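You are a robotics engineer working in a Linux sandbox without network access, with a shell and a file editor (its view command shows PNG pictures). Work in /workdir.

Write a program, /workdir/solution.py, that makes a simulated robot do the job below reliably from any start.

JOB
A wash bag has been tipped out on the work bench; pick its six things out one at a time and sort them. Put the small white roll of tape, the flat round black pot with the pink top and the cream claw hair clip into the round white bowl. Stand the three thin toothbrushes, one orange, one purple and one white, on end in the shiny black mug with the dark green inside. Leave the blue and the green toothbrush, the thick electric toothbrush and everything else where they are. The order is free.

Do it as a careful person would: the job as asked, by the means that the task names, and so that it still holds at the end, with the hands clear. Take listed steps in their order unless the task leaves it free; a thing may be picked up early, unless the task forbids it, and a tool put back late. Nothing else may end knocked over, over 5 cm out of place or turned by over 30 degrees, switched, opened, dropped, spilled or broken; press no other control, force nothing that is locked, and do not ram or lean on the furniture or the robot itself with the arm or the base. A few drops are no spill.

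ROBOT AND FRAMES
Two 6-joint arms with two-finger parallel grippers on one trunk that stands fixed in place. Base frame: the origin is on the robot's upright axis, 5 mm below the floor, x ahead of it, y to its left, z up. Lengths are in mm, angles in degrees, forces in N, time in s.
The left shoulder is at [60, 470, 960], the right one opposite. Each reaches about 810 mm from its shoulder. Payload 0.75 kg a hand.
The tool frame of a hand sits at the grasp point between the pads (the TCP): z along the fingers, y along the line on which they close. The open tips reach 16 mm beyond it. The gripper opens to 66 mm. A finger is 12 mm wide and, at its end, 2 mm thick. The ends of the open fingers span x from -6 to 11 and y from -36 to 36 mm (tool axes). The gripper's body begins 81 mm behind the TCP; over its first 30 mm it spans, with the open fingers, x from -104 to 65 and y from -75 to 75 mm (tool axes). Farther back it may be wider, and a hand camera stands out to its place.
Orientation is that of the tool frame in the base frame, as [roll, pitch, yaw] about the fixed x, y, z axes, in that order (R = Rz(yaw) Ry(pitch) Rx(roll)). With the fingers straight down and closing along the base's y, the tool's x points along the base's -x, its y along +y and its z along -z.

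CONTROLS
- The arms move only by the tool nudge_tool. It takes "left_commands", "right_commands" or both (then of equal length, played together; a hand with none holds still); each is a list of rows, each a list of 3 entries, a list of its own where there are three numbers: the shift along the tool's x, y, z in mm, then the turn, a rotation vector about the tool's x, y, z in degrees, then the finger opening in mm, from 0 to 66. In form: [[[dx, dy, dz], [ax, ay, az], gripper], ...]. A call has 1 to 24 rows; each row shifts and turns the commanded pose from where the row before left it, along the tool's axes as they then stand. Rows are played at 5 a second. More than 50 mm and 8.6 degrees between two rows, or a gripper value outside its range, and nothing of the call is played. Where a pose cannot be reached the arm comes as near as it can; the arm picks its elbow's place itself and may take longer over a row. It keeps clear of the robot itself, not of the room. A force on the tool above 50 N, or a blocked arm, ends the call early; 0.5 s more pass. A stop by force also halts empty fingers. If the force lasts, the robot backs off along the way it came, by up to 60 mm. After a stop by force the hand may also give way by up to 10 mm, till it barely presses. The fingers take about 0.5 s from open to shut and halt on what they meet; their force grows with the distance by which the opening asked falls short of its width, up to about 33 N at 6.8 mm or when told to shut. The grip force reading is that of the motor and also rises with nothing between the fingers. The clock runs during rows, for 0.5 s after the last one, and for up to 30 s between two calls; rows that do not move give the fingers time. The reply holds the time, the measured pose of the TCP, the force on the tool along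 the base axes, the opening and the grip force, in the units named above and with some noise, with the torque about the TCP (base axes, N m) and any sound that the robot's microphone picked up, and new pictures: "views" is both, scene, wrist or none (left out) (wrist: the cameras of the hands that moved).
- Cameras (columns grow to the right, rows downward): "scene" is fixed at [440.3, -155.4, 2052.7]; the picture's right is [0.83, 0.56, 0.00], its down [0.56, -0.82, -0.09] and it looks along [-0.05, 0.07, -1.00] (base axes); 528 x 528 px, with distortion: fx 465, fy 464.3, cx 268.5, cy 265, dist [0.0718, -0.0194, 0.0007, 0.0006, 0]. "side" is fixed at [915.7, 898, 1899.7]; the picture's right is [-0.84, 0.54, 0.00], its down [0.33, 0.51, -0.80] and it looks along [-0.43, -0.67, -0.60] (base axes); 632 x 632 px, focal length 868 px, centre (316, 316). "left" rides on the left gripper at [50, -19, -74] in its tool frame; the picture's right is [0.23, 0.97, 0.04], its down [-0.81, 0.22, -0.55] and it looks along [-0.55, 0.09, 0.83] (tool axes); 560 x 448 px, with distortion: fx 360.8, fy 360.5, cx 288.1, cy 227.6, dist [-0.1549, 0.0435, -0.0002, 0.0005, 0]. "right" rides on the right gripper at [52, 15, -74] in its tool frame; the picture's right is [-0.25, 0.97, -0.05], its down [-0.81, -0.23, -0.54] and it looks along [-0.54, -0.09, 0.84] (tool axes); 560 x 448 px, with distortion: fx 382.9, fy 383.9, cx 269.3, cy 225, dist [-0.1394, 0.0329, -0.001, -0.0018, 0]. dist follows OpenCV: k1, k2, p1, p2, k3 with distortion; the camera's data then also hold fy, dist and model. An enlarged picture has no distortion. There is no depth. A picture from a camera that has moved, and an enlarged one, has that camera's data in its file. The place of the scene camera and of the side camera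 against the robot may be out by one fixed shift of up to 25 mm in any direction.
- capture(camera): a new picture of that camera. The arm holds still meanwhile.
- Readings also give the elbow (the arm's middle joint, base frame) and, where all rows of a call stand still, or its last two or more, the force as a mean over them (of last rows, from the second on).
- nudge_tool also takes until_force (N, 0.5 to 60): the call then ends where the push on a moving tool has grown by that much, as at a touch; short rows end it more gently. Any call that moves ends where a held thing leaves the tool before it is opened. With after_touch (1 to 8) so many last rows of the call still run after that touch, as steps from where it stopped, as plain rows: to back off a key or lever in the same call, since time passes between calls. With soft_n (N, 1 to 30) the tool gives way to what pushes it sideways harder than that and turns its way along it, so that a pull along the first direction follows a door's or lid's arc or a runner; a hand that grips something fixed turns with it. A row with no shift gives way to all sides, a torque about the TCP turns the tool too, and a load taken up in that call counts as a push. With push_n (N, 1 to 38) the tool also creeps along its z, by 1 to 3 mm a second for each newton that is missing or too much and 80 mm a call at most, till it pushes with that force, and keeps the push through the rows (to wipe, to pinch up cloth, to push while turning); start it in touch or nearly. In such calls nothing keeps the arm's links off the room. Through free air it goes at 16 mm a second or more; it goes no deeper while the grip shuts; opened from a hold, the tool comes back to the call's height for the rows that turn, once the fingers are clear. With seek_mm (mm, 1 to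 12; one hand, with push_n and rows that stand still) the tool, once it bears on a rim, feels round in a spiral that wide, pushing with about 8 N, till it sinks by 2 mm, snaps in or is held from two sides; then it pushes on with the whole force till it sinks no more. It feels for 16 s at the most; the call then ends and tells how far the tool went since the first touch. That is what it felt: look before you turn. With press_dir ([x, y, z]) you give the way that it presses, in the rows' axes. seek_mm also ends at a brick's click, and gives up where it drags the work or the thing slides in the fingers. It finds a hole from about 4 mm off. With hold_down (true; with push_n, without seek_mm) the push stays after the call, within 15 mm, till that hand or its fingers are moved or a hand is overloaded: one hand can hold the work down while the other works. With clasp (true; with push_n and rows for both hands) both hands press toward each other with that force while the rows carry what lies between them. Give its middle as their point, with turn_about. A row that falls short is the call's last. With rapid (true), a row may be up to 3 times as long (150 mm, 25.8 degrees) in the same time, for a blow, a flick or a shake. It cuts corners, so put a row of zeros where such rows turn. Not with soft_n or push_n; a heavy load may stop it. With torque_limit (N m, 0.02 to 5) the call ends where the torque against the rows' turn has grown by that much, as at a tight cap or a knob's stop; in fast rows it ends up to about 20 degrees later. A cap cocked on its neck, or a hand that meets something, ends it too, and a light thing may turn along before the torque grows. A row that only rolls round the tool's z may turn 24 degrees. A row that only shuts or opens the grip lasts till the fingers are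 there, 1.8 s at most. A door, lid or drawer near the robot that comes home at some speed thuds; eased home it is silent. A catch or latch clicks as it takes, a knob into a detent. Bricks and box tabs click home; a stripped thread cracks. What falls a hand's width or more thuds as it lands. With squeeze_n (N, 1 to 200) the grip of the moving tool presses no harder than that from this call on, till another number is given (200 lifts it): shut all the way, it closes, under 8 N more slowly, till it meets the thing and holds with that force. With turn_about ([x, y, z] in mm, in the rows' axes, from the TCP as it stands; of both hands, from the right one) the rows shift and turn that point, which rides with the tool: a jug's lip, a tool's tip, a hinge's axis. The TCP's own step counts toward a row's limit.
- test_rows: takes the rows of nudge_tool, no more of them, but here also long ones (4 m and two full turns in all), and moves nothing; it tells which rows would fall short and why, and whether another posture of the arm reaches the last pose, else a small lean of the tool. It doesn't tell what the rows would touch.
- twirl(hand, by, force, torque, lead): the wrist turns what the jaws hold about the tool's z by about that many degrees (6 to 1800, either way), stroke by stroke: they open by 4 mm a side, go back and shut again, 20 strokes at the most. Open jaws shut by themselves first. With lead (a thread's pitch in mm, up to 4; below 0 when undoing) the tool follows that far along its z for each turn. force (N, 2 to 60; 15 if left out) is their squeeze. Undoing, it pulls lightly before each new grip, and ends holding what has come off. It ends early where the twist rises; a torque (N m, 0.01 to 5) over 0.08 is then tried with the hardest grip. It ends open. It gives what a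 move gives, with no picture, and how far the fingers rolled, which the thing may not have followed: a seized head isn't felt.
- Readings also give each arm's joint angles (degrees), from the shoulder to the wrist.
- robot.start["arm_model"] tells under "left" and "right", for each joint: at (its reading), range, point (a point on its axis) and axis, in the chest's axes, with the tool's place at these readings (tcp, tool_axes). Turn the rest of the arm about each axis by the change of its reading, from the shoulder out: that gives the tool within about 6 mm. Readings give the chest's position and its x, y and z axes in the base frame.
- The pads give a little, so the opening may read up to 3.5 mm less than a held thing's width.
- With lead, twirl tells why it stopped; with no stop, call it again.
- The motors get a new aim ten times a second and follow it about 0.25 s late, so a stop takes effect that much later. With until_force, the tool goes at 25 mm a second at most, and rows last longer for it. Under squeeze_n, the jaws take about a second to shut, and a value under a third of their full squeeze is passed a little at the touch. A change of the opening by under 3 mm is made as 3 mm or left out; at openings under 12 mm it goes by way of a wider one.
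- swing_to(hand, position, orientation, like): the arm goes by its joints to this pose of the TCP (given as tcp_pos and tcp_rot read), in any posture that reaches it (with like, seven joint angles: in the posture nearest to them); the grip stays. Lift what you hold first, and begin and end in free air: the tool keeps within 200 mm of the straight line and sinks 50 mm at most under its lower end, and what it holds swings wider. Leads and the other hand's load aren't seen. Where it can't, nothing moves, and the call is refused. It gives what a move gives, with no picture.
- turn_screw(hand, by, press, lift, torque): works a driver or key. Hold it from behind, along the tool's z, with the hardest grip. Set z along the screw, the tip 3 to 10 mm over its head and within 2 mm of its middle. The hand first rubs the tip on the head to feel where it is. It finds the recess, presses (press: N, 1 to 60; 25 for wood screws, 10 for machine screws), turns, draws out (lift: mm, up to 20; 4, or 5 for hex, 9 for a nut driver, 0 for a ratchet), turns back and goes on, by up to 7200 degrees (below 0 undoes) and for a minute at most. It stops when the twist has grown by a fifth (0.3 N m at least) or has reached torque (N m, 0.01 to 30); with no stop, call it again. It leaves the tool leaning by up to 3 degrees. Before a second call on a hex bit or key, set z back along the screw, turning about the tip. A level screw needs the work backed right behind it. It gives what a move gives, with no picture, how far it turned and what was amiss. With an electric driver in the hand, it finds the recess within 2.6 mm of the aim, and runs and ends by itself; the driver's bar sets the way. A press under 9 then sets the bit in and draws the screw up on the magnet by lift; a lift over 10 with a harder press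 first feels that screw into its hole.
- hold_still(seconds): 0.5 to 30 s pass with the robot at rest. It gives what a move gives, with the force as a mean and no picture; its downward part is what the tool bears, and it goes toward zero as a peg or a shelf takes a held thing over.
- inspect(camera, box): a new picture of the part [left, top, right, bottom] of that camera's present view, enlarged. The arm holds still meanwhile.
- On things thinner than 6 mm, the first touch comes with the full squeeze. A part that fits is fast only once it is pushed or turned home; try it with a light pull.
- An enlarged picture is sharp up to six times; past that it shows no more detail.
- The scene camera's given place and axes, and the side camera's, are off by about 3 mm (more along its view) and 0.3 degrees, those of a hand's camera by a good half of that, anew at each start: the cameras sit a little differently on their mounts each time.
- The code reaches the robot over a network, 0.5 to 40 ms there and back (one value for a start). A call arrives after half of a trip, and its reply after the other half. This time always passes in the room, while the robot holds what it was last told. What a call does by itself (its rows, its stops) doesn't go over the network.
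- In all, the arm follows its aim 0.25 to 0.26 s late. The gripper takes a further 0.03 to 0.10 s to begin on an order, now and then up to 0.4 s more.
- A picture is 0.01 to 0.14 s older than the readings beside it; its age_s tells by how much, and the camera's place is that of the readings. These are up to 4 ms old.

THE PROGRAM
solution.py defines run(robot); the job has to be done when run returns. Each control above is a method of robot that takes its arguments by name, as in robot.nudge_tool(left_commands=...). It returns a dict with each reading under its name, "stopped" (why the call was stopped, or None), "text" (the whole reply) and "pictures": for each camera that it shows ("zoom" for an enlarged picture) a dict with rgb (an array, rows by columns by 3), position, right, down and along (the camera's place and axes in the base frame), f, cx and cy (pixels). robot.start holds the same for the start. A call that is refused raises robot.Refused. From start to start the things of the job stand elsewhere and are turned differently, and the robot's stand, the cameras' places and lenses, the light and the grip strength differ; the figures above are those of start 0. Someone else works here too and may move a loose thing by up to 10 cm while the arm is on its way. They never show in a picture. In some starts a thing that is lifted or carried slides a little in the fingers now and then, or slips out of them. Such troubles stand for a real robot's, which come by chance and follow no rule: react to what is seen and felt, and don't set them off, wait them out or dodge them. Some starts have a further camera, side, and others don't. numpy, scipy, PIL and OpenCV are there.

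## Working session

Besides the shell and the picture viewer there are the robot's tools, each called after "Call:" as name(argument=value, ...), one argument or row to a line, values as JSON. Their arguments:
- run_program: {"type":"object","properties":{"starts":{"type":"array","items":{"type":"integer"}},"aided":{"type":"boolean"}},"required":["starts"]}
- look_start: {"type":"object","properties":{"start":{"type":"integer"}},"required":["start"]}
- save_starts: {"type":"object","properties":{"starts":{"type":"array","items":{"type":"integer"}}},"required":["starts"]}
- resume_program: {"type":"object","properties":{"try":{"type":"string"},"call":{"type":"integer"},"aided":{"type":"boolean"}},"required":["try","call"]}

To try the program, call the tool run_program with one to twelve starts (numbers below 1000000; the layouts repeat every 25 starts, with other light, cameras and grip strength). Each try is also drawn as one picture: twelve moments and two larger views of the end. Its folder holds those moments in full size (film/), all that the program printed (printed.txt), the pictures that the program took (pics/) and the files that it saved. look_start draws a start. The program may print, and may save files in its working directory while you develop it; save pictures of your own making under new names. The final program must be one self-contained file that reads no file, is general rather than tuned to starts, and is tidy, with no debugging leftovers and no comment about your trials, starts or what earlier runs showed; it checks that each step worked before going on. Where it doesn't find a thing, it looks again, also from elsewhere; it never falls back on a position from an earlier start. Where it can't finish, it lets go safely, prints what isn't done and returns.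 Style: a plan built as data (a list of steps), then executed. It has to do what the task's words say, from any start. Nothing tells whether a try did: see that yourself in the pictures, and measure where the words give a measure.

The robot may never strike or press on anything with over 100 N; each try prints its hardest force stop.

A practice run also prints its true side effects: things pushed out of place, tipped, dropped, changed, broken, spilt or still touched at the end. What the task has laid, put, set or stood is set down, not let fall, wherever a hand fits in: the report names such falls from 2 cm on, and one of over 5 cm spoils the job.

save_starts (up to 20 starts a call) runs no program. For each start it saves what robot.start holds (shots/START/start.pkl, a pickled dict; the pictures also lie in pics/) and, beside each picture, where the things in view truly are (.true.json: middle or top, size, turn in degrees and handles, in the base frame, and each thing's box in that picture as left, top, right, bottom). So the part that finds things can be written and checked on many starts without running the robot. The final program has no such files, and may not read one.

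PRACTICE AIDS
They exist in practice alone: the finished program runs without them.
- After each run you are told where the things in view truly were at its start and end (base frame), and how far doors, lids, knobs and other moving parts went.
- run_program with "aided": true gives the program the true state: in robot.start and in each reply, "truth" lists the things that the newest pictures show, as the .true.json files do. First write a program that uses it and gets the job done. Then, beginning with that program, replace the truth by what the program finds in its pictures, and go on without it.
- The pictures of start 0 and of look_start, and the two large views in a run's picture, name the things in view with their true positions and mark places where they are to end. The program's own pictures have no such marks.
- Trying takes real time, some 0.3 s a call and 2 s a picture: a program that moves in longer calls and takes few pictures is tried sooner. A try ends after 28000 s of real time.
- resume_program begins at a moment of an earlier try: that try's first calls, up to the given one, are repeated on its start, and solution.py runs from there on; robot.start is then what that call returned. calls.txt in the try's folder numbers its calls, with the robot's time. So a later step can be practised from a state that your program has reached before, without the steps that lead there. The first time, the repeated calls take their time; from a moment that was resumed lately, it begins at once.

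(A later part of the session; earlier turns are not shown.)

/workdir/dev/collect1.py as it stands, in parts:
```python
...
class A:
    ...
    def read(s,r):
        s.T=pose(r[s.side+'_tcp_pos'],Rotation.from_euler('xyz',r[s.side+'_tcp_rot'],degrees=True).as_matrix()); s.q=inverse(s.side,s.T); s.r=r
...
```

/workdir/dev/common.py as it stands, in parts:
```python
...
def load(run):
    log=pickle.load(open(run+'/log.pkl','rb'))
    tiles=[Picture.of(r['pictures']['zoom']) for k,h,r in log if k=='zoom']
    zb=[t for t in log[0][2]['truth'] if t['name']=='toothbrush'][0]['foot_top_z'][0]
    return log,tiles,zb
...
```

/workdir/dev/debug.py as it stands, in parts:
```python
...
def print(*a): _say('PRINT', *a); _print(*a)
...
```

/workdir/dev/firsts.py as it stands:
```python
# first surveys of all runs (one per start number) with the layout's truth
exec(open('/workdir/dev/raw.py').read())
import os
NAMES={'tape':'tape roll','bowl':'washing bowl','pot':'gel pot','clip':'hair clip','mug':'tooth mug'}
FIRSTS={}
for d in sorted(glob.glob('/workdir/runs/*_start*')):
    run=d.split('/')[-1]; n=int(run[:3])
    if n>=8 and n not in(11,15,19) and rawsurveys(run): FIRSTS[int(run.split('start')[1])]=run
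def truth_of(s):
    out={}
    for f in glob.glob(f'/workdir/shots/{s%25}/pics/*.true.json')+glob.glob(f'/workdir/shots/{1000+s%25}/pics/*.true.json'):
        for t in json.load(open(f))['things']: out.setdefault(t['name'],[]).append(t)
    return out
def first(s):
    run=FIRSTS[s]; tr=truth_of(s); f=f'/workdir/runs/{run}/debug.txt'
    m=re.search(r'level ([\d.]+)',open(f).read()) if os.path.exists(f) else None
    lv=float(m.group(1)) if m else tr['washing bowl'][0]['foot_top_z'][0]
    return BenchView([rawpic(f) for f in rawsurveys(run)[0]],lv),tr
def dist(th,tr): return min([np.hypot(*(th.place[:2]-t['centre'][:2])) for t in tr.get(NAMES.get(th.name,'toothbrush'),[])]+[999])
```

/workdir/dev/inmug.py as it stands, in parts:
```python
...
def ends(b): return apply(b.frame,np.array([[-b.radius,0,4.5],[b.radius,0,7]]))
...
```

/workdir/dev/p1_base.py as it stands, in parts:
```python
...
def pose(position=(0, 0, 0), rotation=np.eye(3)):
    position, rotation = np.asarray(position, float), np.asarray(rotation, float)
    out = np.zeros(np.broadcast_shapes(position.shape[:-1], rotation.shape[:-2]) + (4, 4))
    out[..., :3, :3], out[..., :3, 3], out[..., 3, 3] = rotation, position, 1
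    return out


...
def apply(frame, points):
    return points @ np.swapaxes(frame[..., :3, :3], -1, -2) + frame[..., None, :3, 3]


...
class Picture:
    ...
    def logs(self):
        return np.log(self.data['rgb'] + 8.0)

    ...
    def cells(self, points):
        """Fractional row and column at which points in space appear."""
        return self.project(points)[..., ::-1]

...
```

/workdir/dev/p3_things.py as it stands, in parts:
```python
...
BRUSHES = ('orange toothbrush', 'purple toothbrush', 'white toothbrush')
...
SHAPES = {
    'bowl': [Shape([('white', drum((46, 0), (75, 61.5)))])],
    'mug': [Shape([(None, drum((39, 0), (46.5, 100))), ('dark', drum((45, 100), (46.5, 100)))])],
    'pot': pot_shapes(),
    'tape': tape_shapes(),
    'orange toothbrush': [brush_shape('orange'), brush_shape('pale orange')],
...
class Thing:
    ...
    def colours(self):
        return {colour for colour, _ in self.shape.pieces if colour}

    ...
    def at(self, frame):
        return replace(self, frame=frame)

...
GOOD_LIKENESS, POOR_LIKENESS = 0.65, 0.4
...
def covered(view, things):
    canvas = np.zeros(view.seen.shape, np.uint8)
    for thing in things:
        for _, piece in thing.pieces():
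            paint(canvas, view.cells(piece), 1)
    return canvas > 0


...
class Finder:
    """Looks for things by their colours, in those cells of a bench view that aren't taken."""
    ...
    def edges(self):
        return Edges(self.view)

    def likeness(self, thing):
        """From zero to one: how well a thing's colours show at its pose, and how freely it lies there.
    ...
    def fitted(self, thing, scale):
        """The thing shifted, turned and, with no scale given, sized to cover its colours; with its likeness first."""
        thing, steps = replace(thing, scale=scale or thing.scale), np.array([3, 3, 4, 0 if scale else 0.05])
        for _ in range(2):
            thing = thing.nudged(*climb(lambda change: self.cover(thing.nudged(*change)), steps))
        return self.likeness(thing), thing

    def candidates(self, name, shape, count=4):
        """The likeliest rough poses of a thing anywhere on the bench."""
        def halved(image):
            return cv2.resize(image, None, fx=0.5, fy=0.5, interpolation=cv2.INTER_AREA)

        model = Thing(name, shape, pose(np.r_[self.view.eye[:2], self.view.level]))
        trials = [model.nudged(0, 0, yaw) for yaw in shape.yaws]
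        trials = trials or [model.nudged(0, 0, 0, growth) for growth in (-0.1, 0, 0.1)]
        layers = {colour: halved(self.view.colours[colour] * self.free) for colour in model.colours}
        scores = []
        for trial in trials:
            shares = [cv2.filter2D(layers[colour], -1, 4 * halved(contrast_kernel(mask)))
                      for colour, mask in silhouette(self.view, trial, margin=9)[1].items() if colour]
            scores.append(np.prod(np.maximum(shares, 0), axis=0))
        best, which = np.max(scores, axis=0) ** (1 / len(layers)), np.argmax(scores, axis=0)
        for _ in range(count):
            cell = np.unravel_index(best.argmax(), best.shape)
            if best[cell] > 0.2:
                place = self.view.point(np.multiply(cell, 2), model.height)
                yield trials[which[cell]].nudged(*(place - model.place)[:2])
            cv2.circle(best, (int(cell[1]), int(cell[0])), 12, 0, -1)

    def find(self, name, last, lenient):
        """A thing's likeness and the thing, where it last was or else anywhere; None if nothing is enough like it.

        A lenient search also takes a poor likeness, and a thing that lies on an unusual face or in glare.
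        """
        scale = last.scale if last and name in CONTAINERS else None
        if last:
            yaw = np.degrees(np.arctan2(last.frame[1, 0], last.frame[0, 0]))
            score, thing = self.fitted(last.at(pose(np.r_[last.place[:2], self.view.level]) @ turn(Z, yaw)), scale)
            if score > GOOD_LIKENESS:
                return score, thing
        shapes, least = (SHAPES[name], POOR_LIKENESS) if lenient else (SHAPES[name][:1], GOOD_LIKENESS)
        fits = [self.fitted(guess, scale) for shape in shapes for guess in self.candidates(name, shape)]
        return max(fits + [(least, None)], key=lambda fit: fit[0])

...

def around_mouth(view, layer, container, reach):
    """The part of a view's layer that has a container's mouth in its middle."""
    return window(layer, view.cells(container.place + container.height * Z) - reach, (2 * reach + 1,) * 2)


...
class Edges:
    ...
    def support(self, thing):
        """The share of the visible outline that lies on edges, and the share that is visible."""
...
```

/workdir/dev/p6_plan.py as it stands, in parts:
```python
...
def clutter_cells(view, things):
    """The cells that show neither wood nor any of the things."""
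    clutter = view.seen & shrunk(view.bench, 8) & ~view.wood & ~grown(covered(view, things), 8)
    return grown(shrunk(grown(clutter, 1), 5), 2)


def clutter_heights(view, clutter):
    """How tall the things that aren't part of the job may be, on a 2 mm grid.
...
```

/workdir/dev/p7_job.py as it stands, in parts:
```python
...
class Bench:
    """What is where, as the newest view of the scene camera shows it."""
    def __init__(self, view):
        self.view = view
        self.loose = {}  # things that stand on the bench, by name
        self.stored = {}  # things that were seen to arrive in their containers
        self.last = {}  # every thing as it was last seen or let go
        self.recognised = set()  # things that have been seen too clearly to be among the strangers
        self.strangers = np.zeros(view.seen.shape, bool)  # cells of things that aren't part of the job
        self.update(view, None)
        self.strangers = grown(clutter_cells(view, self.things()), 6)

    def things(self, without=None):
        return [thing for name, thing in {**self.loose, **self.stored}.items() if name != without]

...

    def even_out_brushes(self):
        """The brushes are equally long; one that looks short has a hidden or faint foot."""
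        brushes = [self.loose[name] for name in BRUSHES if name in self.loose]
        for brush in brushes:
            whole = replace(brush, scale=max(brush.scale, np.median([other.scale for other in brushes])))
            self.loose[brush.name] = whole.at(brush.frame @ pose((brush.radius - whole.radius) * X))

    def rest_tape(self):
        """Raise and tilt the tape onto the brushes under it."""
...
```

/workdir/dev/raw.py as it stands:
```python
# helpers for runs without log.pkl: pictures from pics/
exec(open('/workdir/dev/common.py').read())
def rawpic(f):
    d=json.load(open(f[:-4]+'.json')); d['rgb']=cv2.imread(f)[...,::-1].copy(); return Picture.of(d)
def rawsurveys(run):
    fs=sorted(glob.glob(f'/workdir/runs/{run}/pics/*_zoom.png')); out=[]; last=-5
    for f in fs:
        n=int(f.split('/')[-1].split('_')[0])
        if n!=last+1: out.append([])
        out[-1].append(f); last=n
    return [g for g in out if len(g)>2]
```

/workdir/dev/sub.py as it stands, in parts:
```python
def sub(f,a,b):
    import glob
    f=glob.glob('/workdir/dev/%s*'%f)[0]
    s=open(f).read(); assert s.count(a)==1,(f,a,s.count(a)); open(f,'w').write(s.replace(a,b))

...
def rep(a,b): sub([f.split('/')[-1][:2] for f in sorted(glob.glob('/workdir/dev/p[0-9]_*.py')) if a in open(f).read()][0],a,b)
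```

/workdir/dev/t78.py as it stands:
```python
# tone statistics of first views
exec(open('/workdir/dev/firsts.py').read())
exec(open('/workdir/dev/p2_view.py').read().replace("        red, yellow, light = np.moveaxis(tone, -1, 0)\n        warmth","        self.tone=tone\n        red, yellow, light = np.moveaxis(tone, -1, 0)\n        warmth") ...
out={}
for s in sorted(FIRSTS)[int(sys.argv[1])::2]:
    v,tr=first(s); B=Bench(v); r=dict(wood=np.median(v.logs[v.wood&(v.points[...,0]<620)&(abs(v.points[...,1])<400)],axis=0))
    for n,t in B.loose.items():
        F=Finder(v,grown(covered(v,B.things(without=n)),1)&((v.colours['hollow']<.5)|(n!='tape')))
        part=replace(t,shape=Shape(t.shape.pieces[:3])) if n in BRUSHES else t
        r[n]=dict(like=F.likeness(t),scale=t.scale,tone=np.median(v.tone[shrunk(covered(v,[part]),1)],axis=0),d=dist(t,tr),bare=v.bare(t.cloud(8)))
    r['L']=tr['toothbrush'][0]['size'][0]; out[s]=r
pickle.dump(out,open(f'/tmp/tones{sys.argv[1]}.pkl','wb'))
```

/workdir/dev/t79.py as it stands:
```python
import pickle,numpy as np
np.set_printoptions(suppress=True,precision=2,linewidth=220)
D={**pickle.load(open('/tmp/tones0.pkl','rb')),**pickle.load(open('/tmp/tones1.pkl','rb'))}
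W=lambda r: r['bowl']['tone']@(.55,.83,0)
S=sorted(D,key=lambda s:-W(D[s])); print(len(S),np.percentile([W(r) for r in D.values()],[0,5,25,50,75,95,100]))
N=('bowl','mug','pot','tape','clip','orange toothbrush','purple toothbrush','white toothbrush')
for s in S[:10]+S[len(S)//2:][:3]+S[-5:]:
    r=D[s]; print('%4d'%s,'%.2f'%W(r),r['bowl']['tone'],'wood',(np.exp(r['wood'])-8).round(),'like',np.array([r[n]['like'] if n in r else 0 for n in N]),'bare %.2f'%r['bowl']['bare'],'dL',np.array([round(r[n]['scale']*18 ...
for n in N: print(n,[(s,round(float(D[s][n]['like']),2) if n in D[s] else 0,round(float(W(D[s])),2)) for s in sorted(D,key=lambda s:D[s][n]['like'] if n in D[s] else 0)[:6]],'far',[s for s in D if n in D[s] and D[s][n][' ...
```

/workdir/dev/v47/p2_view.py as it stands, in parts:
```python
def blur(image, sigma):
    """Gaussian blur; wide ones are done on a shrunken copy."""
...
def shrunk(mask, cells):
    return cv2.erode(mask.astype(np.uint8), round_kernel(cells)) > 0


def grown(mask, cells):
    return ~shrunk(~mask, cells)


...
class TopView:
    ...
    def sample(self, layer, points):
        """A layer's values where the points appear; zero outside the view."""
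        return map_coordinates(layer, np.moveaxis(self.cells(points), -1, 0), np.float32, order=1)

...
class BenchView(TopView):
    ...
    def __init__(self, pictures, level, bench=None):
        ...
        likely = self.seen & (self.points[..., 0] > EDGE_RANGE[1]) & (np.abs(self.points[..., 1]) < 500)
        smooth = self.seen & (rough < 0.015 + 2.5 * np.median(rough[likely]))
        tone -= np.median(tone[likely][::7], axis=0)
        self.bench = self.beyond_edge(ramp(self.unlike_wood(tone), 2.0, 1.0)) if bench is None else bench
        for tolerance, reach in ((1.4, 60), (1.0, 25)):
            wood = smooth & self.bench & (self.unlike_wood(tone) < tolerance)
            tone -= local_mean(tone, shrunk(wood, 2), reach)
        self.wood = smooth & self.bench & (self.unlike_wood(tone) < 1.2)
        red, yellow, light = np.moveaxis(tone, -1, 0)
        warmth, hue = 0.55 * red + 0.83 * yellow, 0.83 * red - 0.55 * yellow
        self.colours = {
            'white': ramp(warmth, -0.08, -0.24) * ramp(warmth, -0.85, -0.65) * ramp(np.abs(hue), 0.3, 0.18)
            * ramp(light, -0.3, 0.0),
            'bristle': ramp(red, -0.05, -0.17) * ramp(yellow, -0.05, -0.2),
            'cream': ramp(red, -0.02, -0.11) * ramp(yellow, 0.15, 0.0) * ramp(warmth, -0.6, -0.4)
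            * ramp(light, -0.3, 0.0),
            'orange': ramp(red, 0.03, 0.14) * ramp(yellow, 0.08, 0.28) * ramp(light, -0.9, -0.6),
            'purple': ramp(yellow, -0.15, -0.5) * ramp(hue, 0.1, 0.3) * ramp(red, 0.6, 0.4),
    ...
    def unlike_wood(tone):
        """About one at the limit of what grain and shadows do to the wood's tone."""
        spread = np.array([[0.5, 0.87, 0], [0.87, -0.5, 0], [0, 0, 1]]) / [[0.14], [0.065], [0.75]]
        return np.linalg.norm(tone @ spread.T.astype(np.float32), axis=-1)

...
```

View /tmp/a.png

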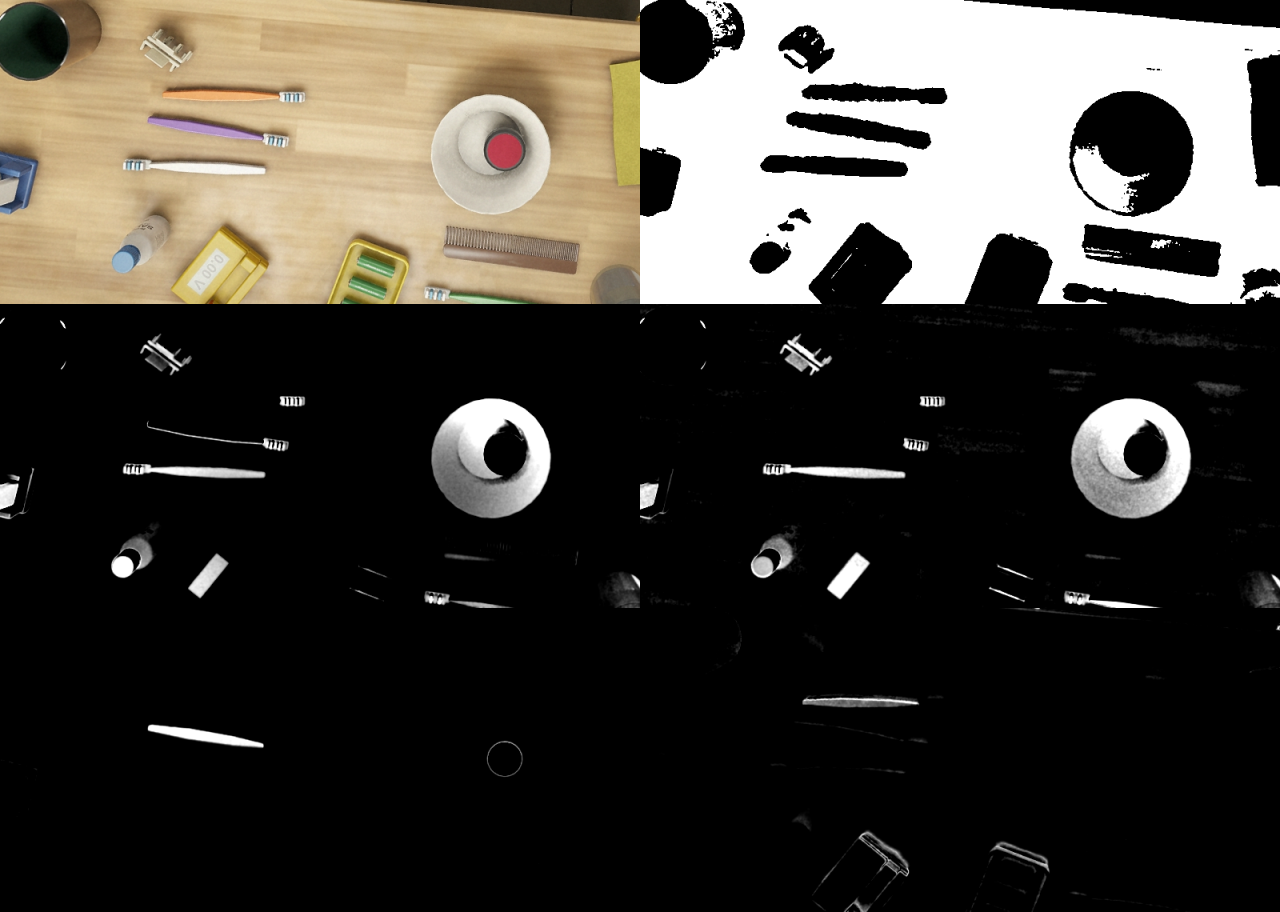

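```bash
cd /workdir && export OMP_NUM_THREADS=1 && cat > dev/t80.py <<'EOF'
exec(open('/workdir/dev/firsts.py').read())
v,tr=first(int(sys.argv[1])); B=Bench(v)
im=bgr(v)
def outl(img,t,c):
    m=covered(v,[t]).astype(np.uint8)
    m=cv2.resize(m,None,fx=3,fy=3,interpolation=cv2.INTER_NEAREST)
    cs,_=cv2.findContours(m,cv2.RETR_LIST,cv2.CHAIN_APPROX_NONE); cv2.drawContours(img,cs,-1,c,1)
L=[im]+[np.repeat((255*x).astype(np.uint8)[...,None],3,2) for x in (np.max([v.colours[c] for c in ('white','purple','orange')],axis=0),v.colours['bristle'],v.colours['cream'])]
L=[cv2.resize(x,None,fx=3,fy=3,interpolation=cv2.INTER_NEAREST) for x in L]
for x in L:
    for t in B.loose.values(): outl(x,t,(0,0,255))
c=v.cells(B.loose['purple toothbrush'].place).astype(int)
s=np.s_[3*(c[0]-130):3*(c[0]+70),3*(c[1]-140):3*(c[1]+130)]
cv2.imwrite('/tmp/a.png',np.vstack([np.hstack([L[i][s],L[i+1][s]]) for i in (0,2)]))
print(tr['toothbrush'], v.level)
EOF
python dev/t80.py 724
```

```text
[{'name': 'toothbrush', 'centre': [487.0, -204.0, 826.0], 'size': [176.0, 13.0, 14.0], 'yaw': -92.0, 'tilt': 0, 'foot_top_z': [819.0, 833.0], 'box': [367, 356, 460, 390]}, {'name': 'toothbrush', 'centre': [442.0, -175.0, 826.0], 'size': [176.0, 13.0, 14.0], 'yaw': 81.0, 'tilt': 0, 'foot_top_z': [819.0, 833.0], 'box': [346, 361, 436, 404]}, {'name': 'toothbrush', 'centre': [398.0, -156.0, 826.0], 'size': [176.0, 13.0, 14.0], 'yaw': 89.0, 'tilt': 0, 'foot_top_z': [819.0, 833.0], 'box': [324, 377, 421, 413]}, {'name': 'toothbrush', 'centre': [487.0, -204.0, 826.0], 'size': [176.0, 13.0, 14.0], 'yaw': -92.0, 'tilt': 0, 'foot_top_z': [819.0, 833.0], 'box': [124, 345, 192, 357]}, {'name': 'toothbrush', 'centre': [442.0, -175.0, 826.0], 'size': [176.0, 13.0, 14.0], 'yaw': 81.0, 'tilt': 0, 'foot_top_z': [819.0, 833.0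], 'box': [139, 325, 205, 344]}, {'name': 'toothbrush', 'centre': [398.0, -156.0, 826.0], 'size': [176.0, 13.0, 14.0], 'yaw': 89.0, 'tilt': 0, 'foot_top_z': [819.0, 833.0], 'box': [149, 315, 215, 324]}, {'name': 'toothbrush', 'centre': [487.0, -204.0, 826.0], 'size': [176.0, 13.0, 14.0], 'yaw': -92.0, 'tilt': 0, 'foot_top_z': [819.0, 833.0], 'box': [415, 71, 590, 136]}, {'name': 'toothbrush', 'centre': [442.0, -175.0, 826.0], 'size': [176.0, 13.0, 14.0], 'yaw': 81.0, 'tilt': 0, 'foot_top_z': [819.0, 833.0], 'box': [440, 24, 596, 71]}, {'name': 'toothbrush', 'centre': [398.0, -156.0, 826.0], 'size': [176.0, 13.0, 14.0], 'yaw': 89.0, 'tilt': 0, 'foot_top_z': [819.0, 833.0], 'box': [456, -16, 563, 28]}, {'name': 'toothbrush', 'centre': [487.0, -204.0, 826.0], 'size': [176.0, 13.0, 14.0], 'yaw': -92.0, 'tilt': 0, 'foot_top_z': [819.0, 833.0]}, {'name': 'toothbrush', 'centre': [442.0, -175.0, 826.0], 'size': [176.0, 13.0, 14.0], 'yaw': 81.0, 'tilt': 0, 'foot_top_z': [819.0, 833.0]}, {'name': 'toothbrush', 'centre': [398.0, -156.0, 826.0], 'size': [176.0, 13.0, 14.0], 'yaw': 89.0, 'tilt': 0, 'foot_top_z': [819.0, 833.0]}, {'name': 'toothbrush', 'centre': [487.0, -204.0, 826.0], 'size': [176.0, 13.0, 14.0], 'yaw': -92.0, 'tilt': 0, 'foot_top_z': [819.0, 833.0], 'box': [260, 465, 393, 552]}, {'name': 'toothbrush', 'centre': [442.0, -175.0, 826.0], 'size': [176.0, 13.0, 14.0], 'yaw': 81.0, 'tilt': 0, 'foot_top_z': [819.0, 833.0], 'box': [254, 434, 390, 503]}, {'name': 'toothbrush', 'centre': [398.0, -156.0, 826.0], 'size': [176.0, 13.0, 14.0], 'yaw': 89.0, 'tilt': 0, 'foot_top_z': [819.0, 833.0], 'box': [251, 402, 370, 477]}, {'name': 'toothbrush', 'centre': [487.0, -204.0, 826.0], 'size': [176.0, 13.0, 14.0], 'yaw': -92.0, 'tilt': 0, 'foot_top_z': [819.0, 833.0], 'box': [240, 174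, 316, 209]}, {'name': 'toothbrush', 'centre': [442.0, -175.0, 826.0], 'size': [176.0, 13.0, 14.0], 'yaw': 81.0, 'tilt': 0, 'foot_top_z': [819.0, 833.0], 'box': [235, 202, 315, 229]}, {'name': 'toothbrush', 'centre': [398.0, -156.0, 826.0], 'size': [176.0, 13.0, 14.0], 'yaw': 89.0, 'tilt': 0, 'foot_top_z': [819.0, 833.0], 'box': [238, 218, 314, 256]}, {'name': 'toothbrush', 'centre': [487.0, -204.0, 826.0], 'size': [176.0, 13.0, 14.0], 'yaw': -92.0, 'tilt': 0, 'foot_top_z': [819.0, 833.0], 'box': [288, 170, 385, 196]}, {'name': 'toothbrush', 'centre': [442.0, -175.0, 826.0], 'size': [176.0, 13.0, 14.0], 'yaw': 81.0, 'tilt': 0, 'foot_top_z': [819.0, 833.0], 'box': [304, 135, 454, 153]}, {'name': 'toothbrush', 'centre': [398.0, -156.0, 826.0], 'size': [176.0, 13.0, 14.0], 'yaw': 89.0, 'tilt': 0, 'foot_top_z': [819.0, 833.0], 'box': [315, 81, 479, 126]}, {'name': 'toothbrush', 'centre': [487.0, -204.0, 826.0], 'size': [176.0, 13.0, 14.0], 'yaw': -92.0, 'tilt': 0, 'foot_top_z': [819.0, 833.0], 'box': [-40, 111, -23, 120]}, {'name': 'toothbrush', 'centre': [442.0, -175.0, 826.0], 'size': [176.0, 13.0, 14.0], 'yaw': 81.0, 'tilt': 0, 'foot_top_z': [819.0, 833.0], 'box': [-39, 64, 57, 114]}, {'name': 'toothbrush', 'centre': [398.0, -156.0, 826.0], 'size': [176.0, 13.0, 14.0], 'yaw': 89.0, 'tilt': 0, 'foot_top_z': [819.0, 833.0], 'box': [-30, 31, 143, 107]}] 833.0
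```

View /tmp/a.png

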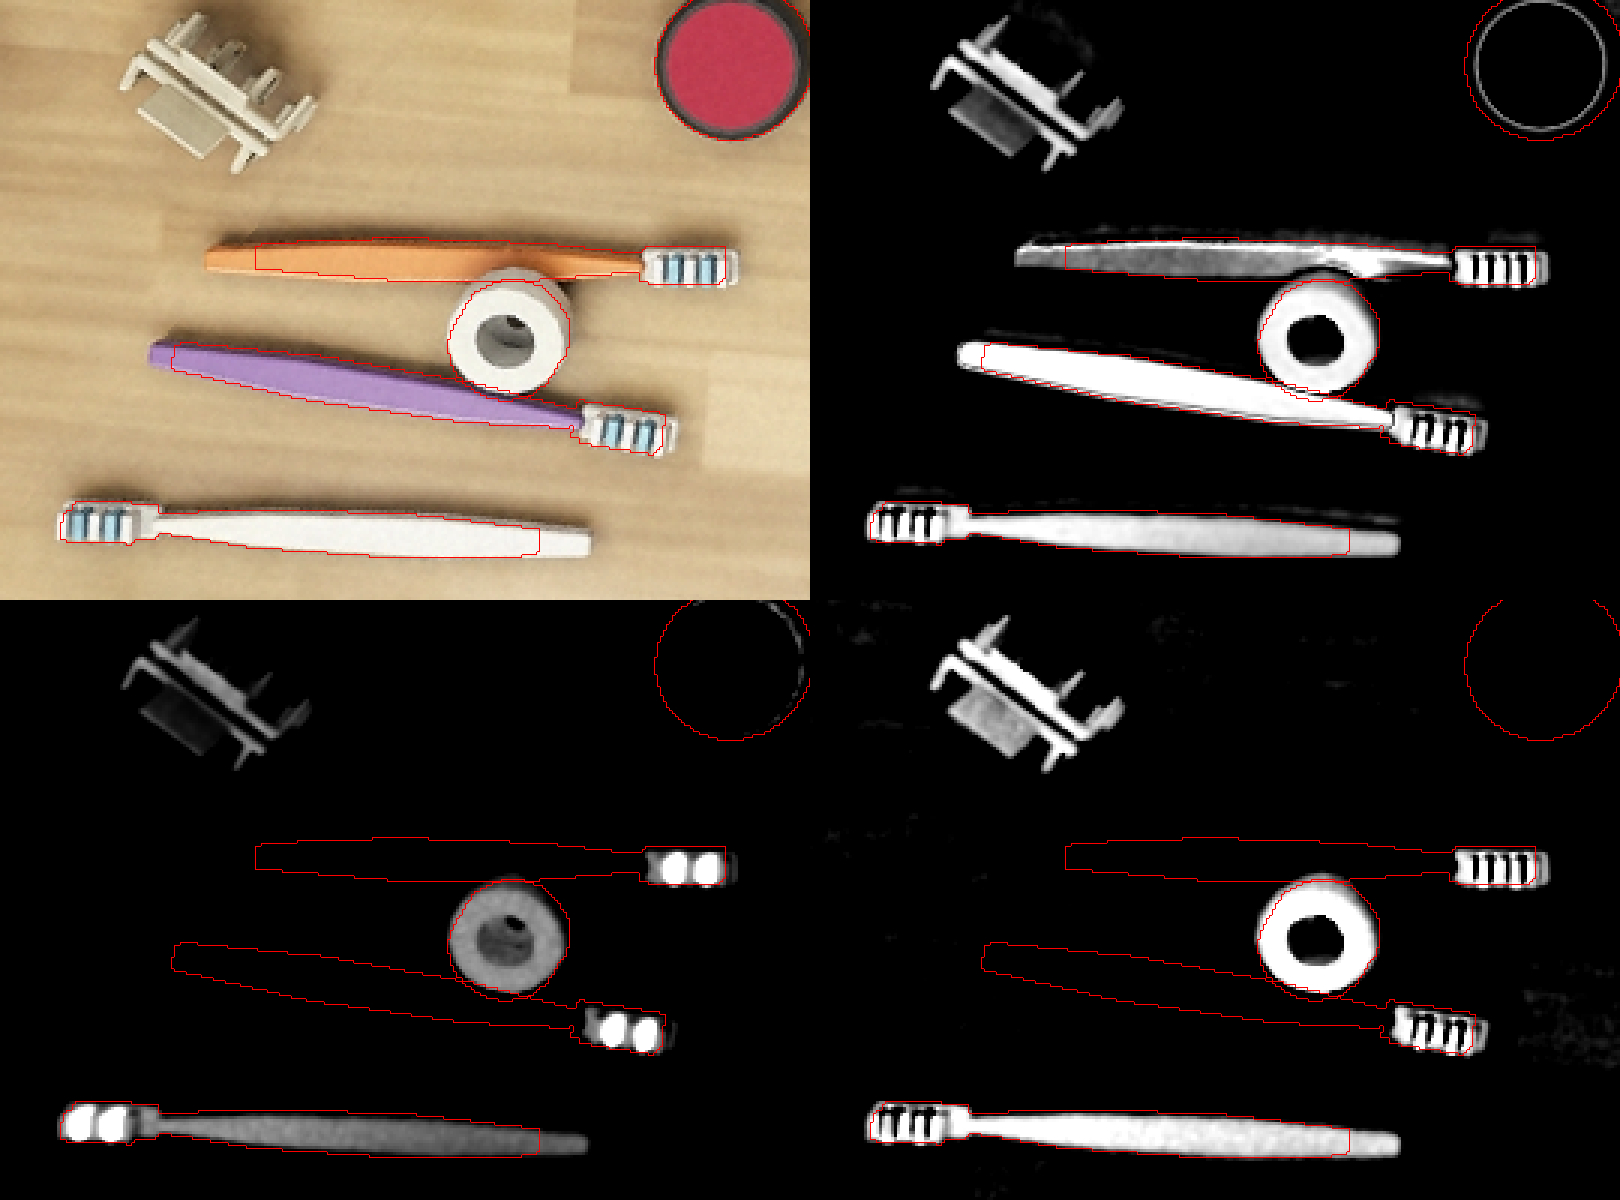

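```bash
cd /workdir && export OMP_NUM_THREADS=1 && cat > dev/t81.py <<'EOF'
exec(open('/workdir/dev/firsts.py').read())
for s,name in ((724,'clip'),(1005,'mug')):
    v,tr=first(s); B=Bench(v); print(s,FIRSTS[s],v.level,tr[NAMES[name]][0]['centre'])
    F=Finder(v,grown(covered(v,B.things(without=name)),1))
    for g in F.candidates(name,SHAPES[name][0],12):
        t0=time.time(); l,t=F.fitted(g,None); print('%.2f'%l,t.place,'%.2f'%t.scale,'edge %.2f'%F.edges.support(t)[0],'raw %.2f'%F.likeness(g),round(dist(t,tr)),'%.2fs'%(time.time()-t0))
EOF
python dev/t81.py
```

```text
724 049_start724 833.0 [345.0, -241.0, 838.0]
0.17 [ 613.6 -196.8  833. ] 0.86 edge 0.55 raw 0.00 272 0.09s
0.00 [ 536.3 -522.5  833. ] 1.22 edge 0.36 raw 0.00 340 0.08s
0.28 [ 776.2 -560.   833. ] 0.93 edge 0.64 raw 0.00 536 0.08s
0.00 [ 523.  -488.8  833. ] 1.22 edge 0.35 raw 0.00 305 0.08s
0.00 [ 510.1 -461.9  833. ] 1.13 edge 0.47 raw 0.13 276 0.08s
0.37 [ 720.3 -413.9  833. ] 1.14 edge 0.60 raw 0.01 413 0.07s
0.00 [654.6 479.  833. ] 1.22 edge 0.48 raw 0.00 784 0.11s
0.03 [ 781.1 -613.4  833. ] 1.22 edge 0.50 raw 0.00 573 0.09s
0.63 [ 340.7 -249.   833. ] 0.89 edge 0.79 raw 0.31 9 0.09s
0.00 [ 519.7 -484.3  833. ] 1.22 edge 0.36 raw 0.00 300 0.07s
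0.26 [662.7 486.8 833. ] 1.22 edge 0.56 raw 0.14 794 0.12s
0.00 [ 535.7 -521.5  833. ] 1.22 edge 0.35 raw 0.00 339 0.09s
1005 024_start1005 906.2 [519.0, -221.0, 958.0]
```

```bash
cd /workdir && export OMP_NUM_THREADS=1 && grep -E "view|PRINT" runs/024_start1005/debug.txt | cut -c1-260 | head -8; cat > /tmp/x.py <<'EOF'
exec(open('/workdir/dev/firsts.py').read())
v,tr=first(1005); B=Bench(v)
print({n:t.place for n,t in B.loose.items()})
L=[bgr(v)]+[np.repeat((255*x).astype(np.uint8)[...,None],3,2) for x in (v.colours['dark']*.7+.3*v.bench,)]
cv2.imwrite('/tmp/a.png',cv2.resize(np.vstack(L),None,fx=.75,fy=.75,interpolation=cv2.INTER_AREA))
EOF
python /tmp/x.py
```

```text
[27 38s] view 4.2s bowl[403,305,0]/13 mug[524,-217,0]/6 pot[387,159,0]/6 tape[498,117,9]/0 oran[482,90,0]/90 purp[518,95,0]/87 whit[578,105,0]/-100 clip[421,-15,0]/121
[61 80s] view 0.5s bowl[402,304,0]/17 mug[524,-217,0]/7 pot[387,159,0]/6 oran[486,89,0]/88 purp[508,96,0]/88 whit[578,105,0]/-100 clip[421,-15,0]/121 tape*[386,289,4]/0
[96 124s] view 0.5s bowl[402,304,0]/17 mug[524,-217,0]/7 oran[486,89,0]/88 purp[507,96,0]/89 whit[578,105,0]/-100 clip[421,-15,0]/121 tape*[386,289,4]/0 pot*[385,304,22]/0
[127 159s] view 0.6s bowl[392,298,0]/27 mug[524,-217,0]/7 oran[486,89,0]/88 purp[507,96,0]/89 whit[578,105,0]/-100 tape*[376,283,4]/0 pot*[374,298,22]/0 clip*[425,303,31]/-1
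[156 199s] view 0.4s bowl[392,298,0]/26 mug[524,-217,0]/7 oran[440,103,0]/-90 purp[507,96,0]/89 whit[578,105,0]/-100 tape*[376,283,4]/0 pot*[374,298,22]/0 clip*[425,303,31]/-1
[190 237s] view 2.3s bowl[392,298,0]/26 mug[525,-217,0]/8 purp[507,96,0]/89 whit[578,106,0]/-100 tape*[376,283,4]/0 pot*[374,298,22]/0 clip*[425,303,31]/-1 oran*[554,-196,86]/48
[217 275s] view 1.3s bowl[392,298,0]/26 mug[525,-217,0]/8 purp[439,102,0]/-120 whit[578,106,0]/-100 tape*[376,283,4]/0 pot*[374,298,22]/0 clip*[425,303,31]/-1 oran*[554,-196,86]/48
[252 318s] view 3.3s bowl[392,298,0]/26 mug[525,-217,0]/8 whit[578,106,0]/-100 tape*[376,283,4]/0 pot*[374,298,22]/0 clip*[425,303,31]/-1 oran*[553,-208,80]/32 purp*[549,-190,87]/48
{'bowl': array([402.8, 305.3, 906.2]), 'pot': array([386.9, 158.6, 906.2]), 'tape': array([497.8, 117.2, 915.5]), 'orange toothbrush': array([482.5,  90.1, 906.2]), 'purple toothbrush': array([517.9,  94.4, 906.2]), 'white toothbrush': array([577.7, 105. , 906.2]), 'clip': array([421. , -15.3, 906.2])}
```

View /tmp/a.png

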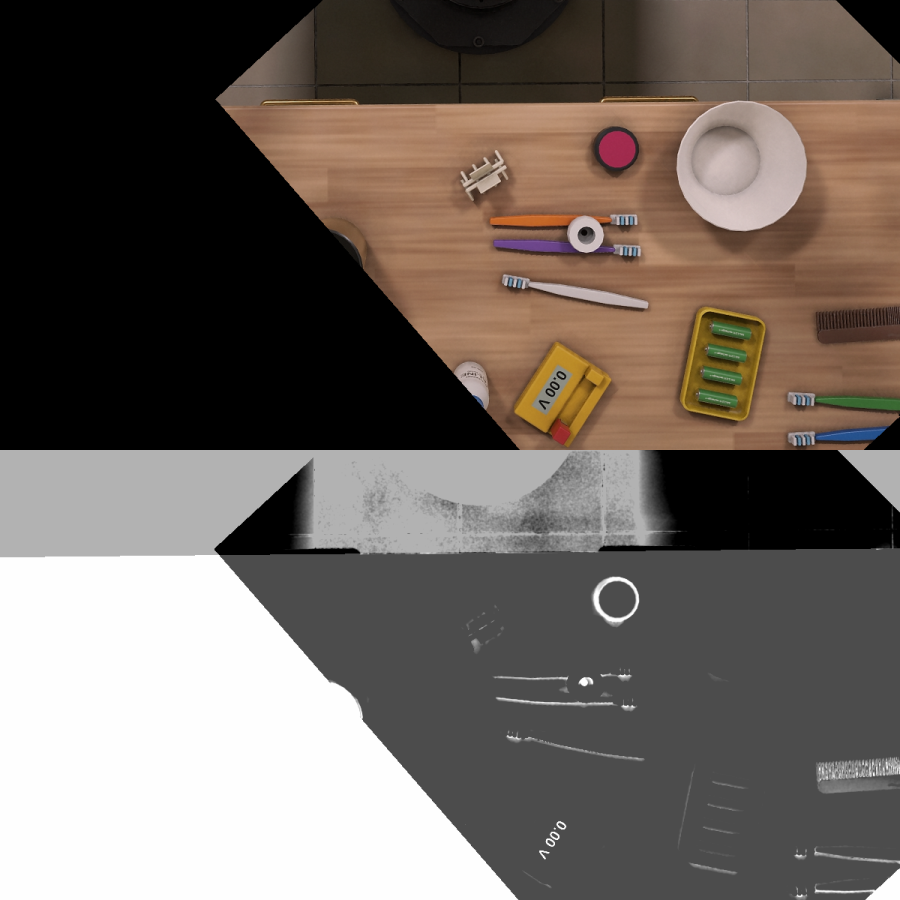

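```bash
cd /workdir && export OMP_NUM_THREADS=1 && cat dev/sub.py && cat > /tmp/e.py <<'EOF'
exec(open('dev/sub.py').read())
rep('''    def even_out_brushes(self):
        """The brushes are equally long; one that looks short has a hidden or faint foot."""
        brushes = [self.loose[name] for name in BRUSHES if name in self.loose]
        for brush in brushes:
            whole = replace(brush, scale=max(brush.scale, np.median([other.scale for other in brushes])))
            self.loose[brush.name] = whole.at(brush.frame @ pose((brush.radius - whole.radius) * X))
''','''    def even_out_brushes(self):
        """The brushes are equally long, which tells where a hidden or faint foot is."""
        brushes = [self.loose[name] for name in BRUSHES if name in self.loose]
        self.brush_lengths += [brush_length(self.view, brush) for brush in brushes]
        for brush in brushes:
            whole = replace(brush, scale=brush.scale * np.median(self.brush_lengths) / (2 * brush.radius))
            self.loose[brush.name] = whole.at(brush.frame @ pose((brush.radius - whole.radius) * X))
''')
rep('''        self.recognised = set()''','''        self.brush_lengths = []  # as measured in all views so far
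        self.recognised = set()''')
rep('''def around_mouth(view, layer, container, reach):''','''def brush_length(view, brush):
    """How far from the tip of its head a brush's colour ends."""
    lengths = np.arange(140, 220)
    spine = apply(brush.frame, np.outer(brush.radius - lengths, X) + 7 * Z)
    handle, = brush.colours - {'bristle'}
    return lengths[np.cumsum(view.sample(view.colours[handle], spine) - 0.25).argmax()]


def around_mouth(view, layer, container, reach):''')
rep('''    def candidates(self, name, shape, count=4):''','''    def candidates(self, name, shape, count):''')
rep('''        shapes, least = (SHAPES[name], POOR_LIKENESS) if lenient else (SHAPES[name][:1], GOOD_LIKENESS)
        fits = [self.fitted(guess, scale) for shape in shapes for guess in self.candidates(name, shape)]
''','''        shapes, count, least = (SHAPES[name], 12, POOR_LIKENESS) if lenient else (SHAPES[name][:1], 4, GOOD_LIKENESS)
        fits = [self.fitted(guess, scale) for shape in shapes for guess in self.candidates(name, shape, count)]
''')
EOF
python /tmp/e.py && cp /tmp/tones0.pkl /tmp/old0.pkl && cp /tmp/tones1.pkl /tmp/old1.pkl && (time (python dev/t78.py 0 & python dev/t78.py 1; wait)) 2>&1 | tail -5; python dev/t79.py | cut -c1-200 | grep -v " wood " ; python - <<'EOF'
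import pickle,numpy as np
for p in ('old','tones'):
    D={**pickle.load(open(f'/tmp/{p}0.pkl','rb')),**pickle.load(open(f'/tmp/{p}1.pkl','rb'))}
    d={(s,n[:3]):r[n]['scale']*184-r['L'] for s,r in D.items() for n in r if 'tooth' in n}
    print(p,np.percentile(list(d.values()),[0,2,10,50,90,98,100]).round(1),[(k,round(d[k])) for k in sorted(d,key=d.get)[:9]],[(k,round(d[k])) for k in sorted(d,key=d.get)[-6:]])
EOF
```

```text
def sub(f,a,b):
    import glob
    f=glob.glob('/workdir/dev/%s*'%f)[0]
    s=open(f).read(); assert s.count(a)==1,(f,a,s.count(a)); open(f,'w').write(s.replace(a,b))

def between(f,a,b,new):
    import glob
    f=glob.glob('/workdir/dev/%s*'%f)[0]; s=open(f).read(); i=s.index(a); j=s.index(b,i) if b else len(s); open(f,'w').write(s[:i]+new+s[j:])
import glob
def rep(a,b): sub([f.split('/')[-1][:2] for f in sorted(glob.glob('/workdir/dev/p[0-9]_*.py')) if a in open(f).read()][0],a,b)

real	5m22.688s
user	10m8.719s
sys	0m9.737s
97 [-0.45 -0.41 -0.37 -0.33 -0.3  -0.26 -0.23]
bowl [(724, 0.8, -0.23), (620, 0.8, -0.23), (113, 0.93, -0.26), (1022, 0.93, -0.29), (22, 0.95, -0.27), (1000, 0.96, -0.28)] far [312, 512, 712]
mug [(1005, 0, -0.3), (21, 0.78, -0.31), (211, 0.79, -0.38), (8, 0.81, -0.35), (621, 0.86, -0.37), (721, 0.87, -0.26)] far [312, 512, 712]
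pot [(124, 0.64, -0.36), (515, 0.69, -0.37), (14, 0.69, -0.35), (12, 0.7, -0.37), (623, 0.7, -0.29), (402, 0.72, -0.31)] far [312, 512, 712]
tape [(15, 0.63, -0.4), (724, 0.64, -0.23), (1037, 0.64, -0.34), (410, 0.68, -0.38), (712, 0.69, -0.33), (622, 0.7, -0.34)] far [312, 512, 712]
clip [(724, 0.63, -0.23), (509, 0.76, -0.34), (18, 0.8, -0.34), (9, 0.81, -0.29), (12, 0.82, -0.37), (17, 0.82, -0.35)] far [312, 512, 712]
orange toothbrush [(724, 0.46, -0.23), (407, 0.52, -0.39), (31, 0.61, -0.36), (1026, 0.62, -0.33), (513, 0.62, -0.27), (623, 0.66, -0.29)] far [312, 512, 712]
purple toothbrush [(724, 0.59, -0.23), (223, 0.7, -0.3), (16, 0.71, -0.3), (513, 0.75, -0.27), (509, 0.76, -0.34), (1021, 0.76, -0.26)] far [312, 512, 712]
white toothbrush [(513, 0.52, -0.27), (724, 0.56, -0.23), (16, 0.69, -0.3), (223, 0.72, -0.3), (1037, 0.75, -0.34), (721, 0.75, -0.26)] far [312, 512, 712]
old [-22.5  -8.1  -5.1  -1.8   0.    0.9   2. ] [((724, 'ora'), -22), ((724, 'whi'), -22), ((724, 'pur'), -14), ((223, 'ora'), -10), ((223, 'pur'), -10), ((223, 'whi'), -8), ((16, 'ora'), -8), ((16, 'pur'), -8), ((1012, 'ora'), -7)] [((410, 'ora'), 1), ((410, 'whi'), 1), ((408, 'pur'), 1), ((515, 'pur'), 1), ((403, 'ora'), 2), ((410, 'pur'), 2)]
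tones [-6. -3. -2.  0.  1.  2.  2.] [((724, 'pur'), -6), ((724, 'whi'), -6), ((724, 'ora'), -6), ((1026, 'ora'), -3), ((1026, 'pur'), -3), ((709, 'ora'), -3), ((108, 'ora'), -3), ((108, 'pur'), -3), ((108, 'whi'), -3)] [((512, 'pur'), 2), ((512, 'whi'), 2), ((706, 'ora'), 2), ((706, 'pur'), 2), ((706, 'whi'), 2), ((404, 'ora'), 2)]
```

```bash
cd /workdir && export OMP_NUM_THREADS=1 && cat > dev/t82.py <<'EOF'
# how well the terrain covers the tall strangers, against the wood's own tone spread
exec(open('/workdir/dev/firsts.py').read())
exec(open('/workdir/dev/p2_view.py').read().replace("        red, yellow, light = np.moveaxis(tone, -1, 0)\n        warmth","        self.tone=tone\n        red, yellow, light = np.moveaxis(tone, -1, 0)\n        warmth"))
out={}
for s in sorted(FIRSTS)[int(sys.argv[1])::2]:
    if s%100==12 or s==1005: continue
    v,tr=first(s); m=v.wood&(v.points[...,0]<650)&(abs(v.points[...,1])<400)
    H=clutter_heights(v,clutter_cells(v,[]))
    w=blur(v.tone@np.float32([.5,.87,0]),2)[shrunk(m,4)]
    r=dict(spread=np.median(np.abs(w)),un=np.percentile(v.unlike_wood(v.tone)[m],[50,90,99]),wood=np.median(v.logs[m],axis=0))
    for n,ts in tr.items():
        t=ts[0]
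        if 'size' in t and t['size'][2]>80 and 'mug' not in n and t['size'][0]<300:
            c=(v.cells(np.r_[t['centre'][:2],v.level])/2).astype(int)
            if (c>6).all() and (c<np.subtract(H.shape,6)).all(): r[n]=(H[c[0]-6:c[0]+7,c[1]-6:c[1]+7].max(),t['size'][2],t['centre'][:2])
    out[s]=r
pickle.dump(out,open(f'/tmp/tall{sys.argv[1]}.pkl','wb'))
EOF
cat > dev/t83.py <<'EOF'
import pickle,numpy as np
np.set_printoptions(suppress=True,precision=2,linewidth=220)
L=lambda p:{**pickle.load(open(f'/tmp/{p}0.pkl','rb')),**pickle.load(open(f'/tmp/{p}1.pkl','rb'))}
D,T=L('tones'),L('tall'); W=lambda s: D[s]['bowl']['tone']@(.55,.83,0)
A=np.array([[W(s),T[s]['spread'],*T[s]['un'],T[s]['wood'].mean(),T[s]['wood'][0]-T[s]['wood'][2]] for s in T]); print(np.corrcoef(A.T)[0],np.median(A,axis=0)*[1,100,1,1,1,1,1])
for n in {n for r in T.values() for n in r}-{'spread','un','wood'}:
    S=sorted([s for s in T if n in T[s]],key=lambda s:T[s][n][0]-T[s][n][1]); print(n,len(S),np.percentile([T[s][n][0]-T[s][n][1] for s in S],[0,5,10,25,50,100]))
    for s in S[:7]: print('   ',s,T[s][n],'W %.2f spread %.2f'%(W(s),100*T[s]['spread']),T[s]['un'])
EOF
(python dev/t82.py 0 & python dev/t82.py 1; wait); python dev/t83.py
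```

```text
[ 1.   -0.57 -0.6  -0.44 -0.03  0.34 -0.76] [-0.33  1.15  0.18  0.39  0.73  4.87  0.53]
saline bottle 40 [-98.    30.95  40.2   43.    45.    74.  ]
    724 (np.float32(0.0), 98.0, [567.0, -253.0]) W -0.23 spread 1.20 [0.17 0.43 1.14]
    104 (np.float32(140.0), 110.0, [580.0, -182.0]) W -0.31 spread 0.90 [0.16 0.34 0.64]
    513 (np.float32(140.0), 109.0, [536.0, -320.0]) W -0.27 spread 1.25 [0.18 0.38 0.78]
    700 (np.float32(140.0), 107.0, [649.0, -193.0]) W -0.31 spread 1.23 [0.17 0.36 0.73]
    113 (np.float32(150.0), 109.0, [536.0, -320.0]) W -0.26 spread 1.19 [0.18 0.37 0.84]
    1024 (np.float32(140.0), 98.0, [567.0, -253.0]) W -0.26 spread 1.14 [0.18 0.4  0.86]
    124 (np.float32(140.0), 98.0, [567.0, -253.0]) W -0.36 spread 1.55 [0.2  0.42 0.86]
water jug 18 [-127.   -127.   -127.   -124.75  -99.5    66.  ]
    407 (np.float32(0.0), 127.0, [568.0, 505.0]) W -0.39 spread 1.57 [0.19 0.44 0.86]
    1022 (np.float32(0.0), 127.0, [650.0, 450.0]) W -0.29 spread 1.13 [0.18 0.38 0.69]
    622 (np.float32(0.0), 127.0, [650.0, 450.0]) W -0.34 spread 1.46 [0.17 0.37 0.66]
    316 (np.float32(0.0), 125.0, [676.0, 475.0]) W -0.35 spread 1.56 [0.19 0.39 0.72]
    616 (np.float32(0.0), 125.0, [676.0, 475.0]) W -0.32 spread 0.90 [0.18 0.41 0.81]
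    515 (np.float32(0.0), 124.0, [675.0, 513.0]) W -0.37 spread 1.21 [0.2  0.39 0.84]
    15 (np.float32(0.0), 124.0, [675.0, 513.0]) W -0.40 spread 1.29 [0.19 0.46 0.95]
```

```bash
cd /workdir && export OMP_NUM_THREADS=1 && cat > dev/t84.py <<'EOF'
exec(open('/workdir/dev/firsts.py').read())
exec(open('/workdir/dev/p2_view.py').read().replace("        red, yellow, light = np.moveaxis(tone, -1, 0)\n        warmth","        self.tone=tone\n        red, yellow, light = np.moveaxis(tone, -1, 0)\n        warmth"))
rows=[]
for s in map(int,sys.argv[1:]):
    v,tr=first(s); w=v.tone@np.float32([.5,.87,0])
    im=np.zeros(w.shape+(3,),np.uint8); im[w<-.07]=(255,0,0); im[w<-.10]=(0,200,0); im[w<-.13]=(0,0,255); im[~v.wood]=200
    rows.append(cv2.resize(np.hstack([bgr(v)[80:],im[80:]]),None,fx=.55,fy=.55,interpolation=cv2.INTER_AREA))
cv2.imwrite('/tmp/a.png',np.vstack(rows))
EOF
python dev/t84.py 724 620 402 20
```

```text
(no output)
```

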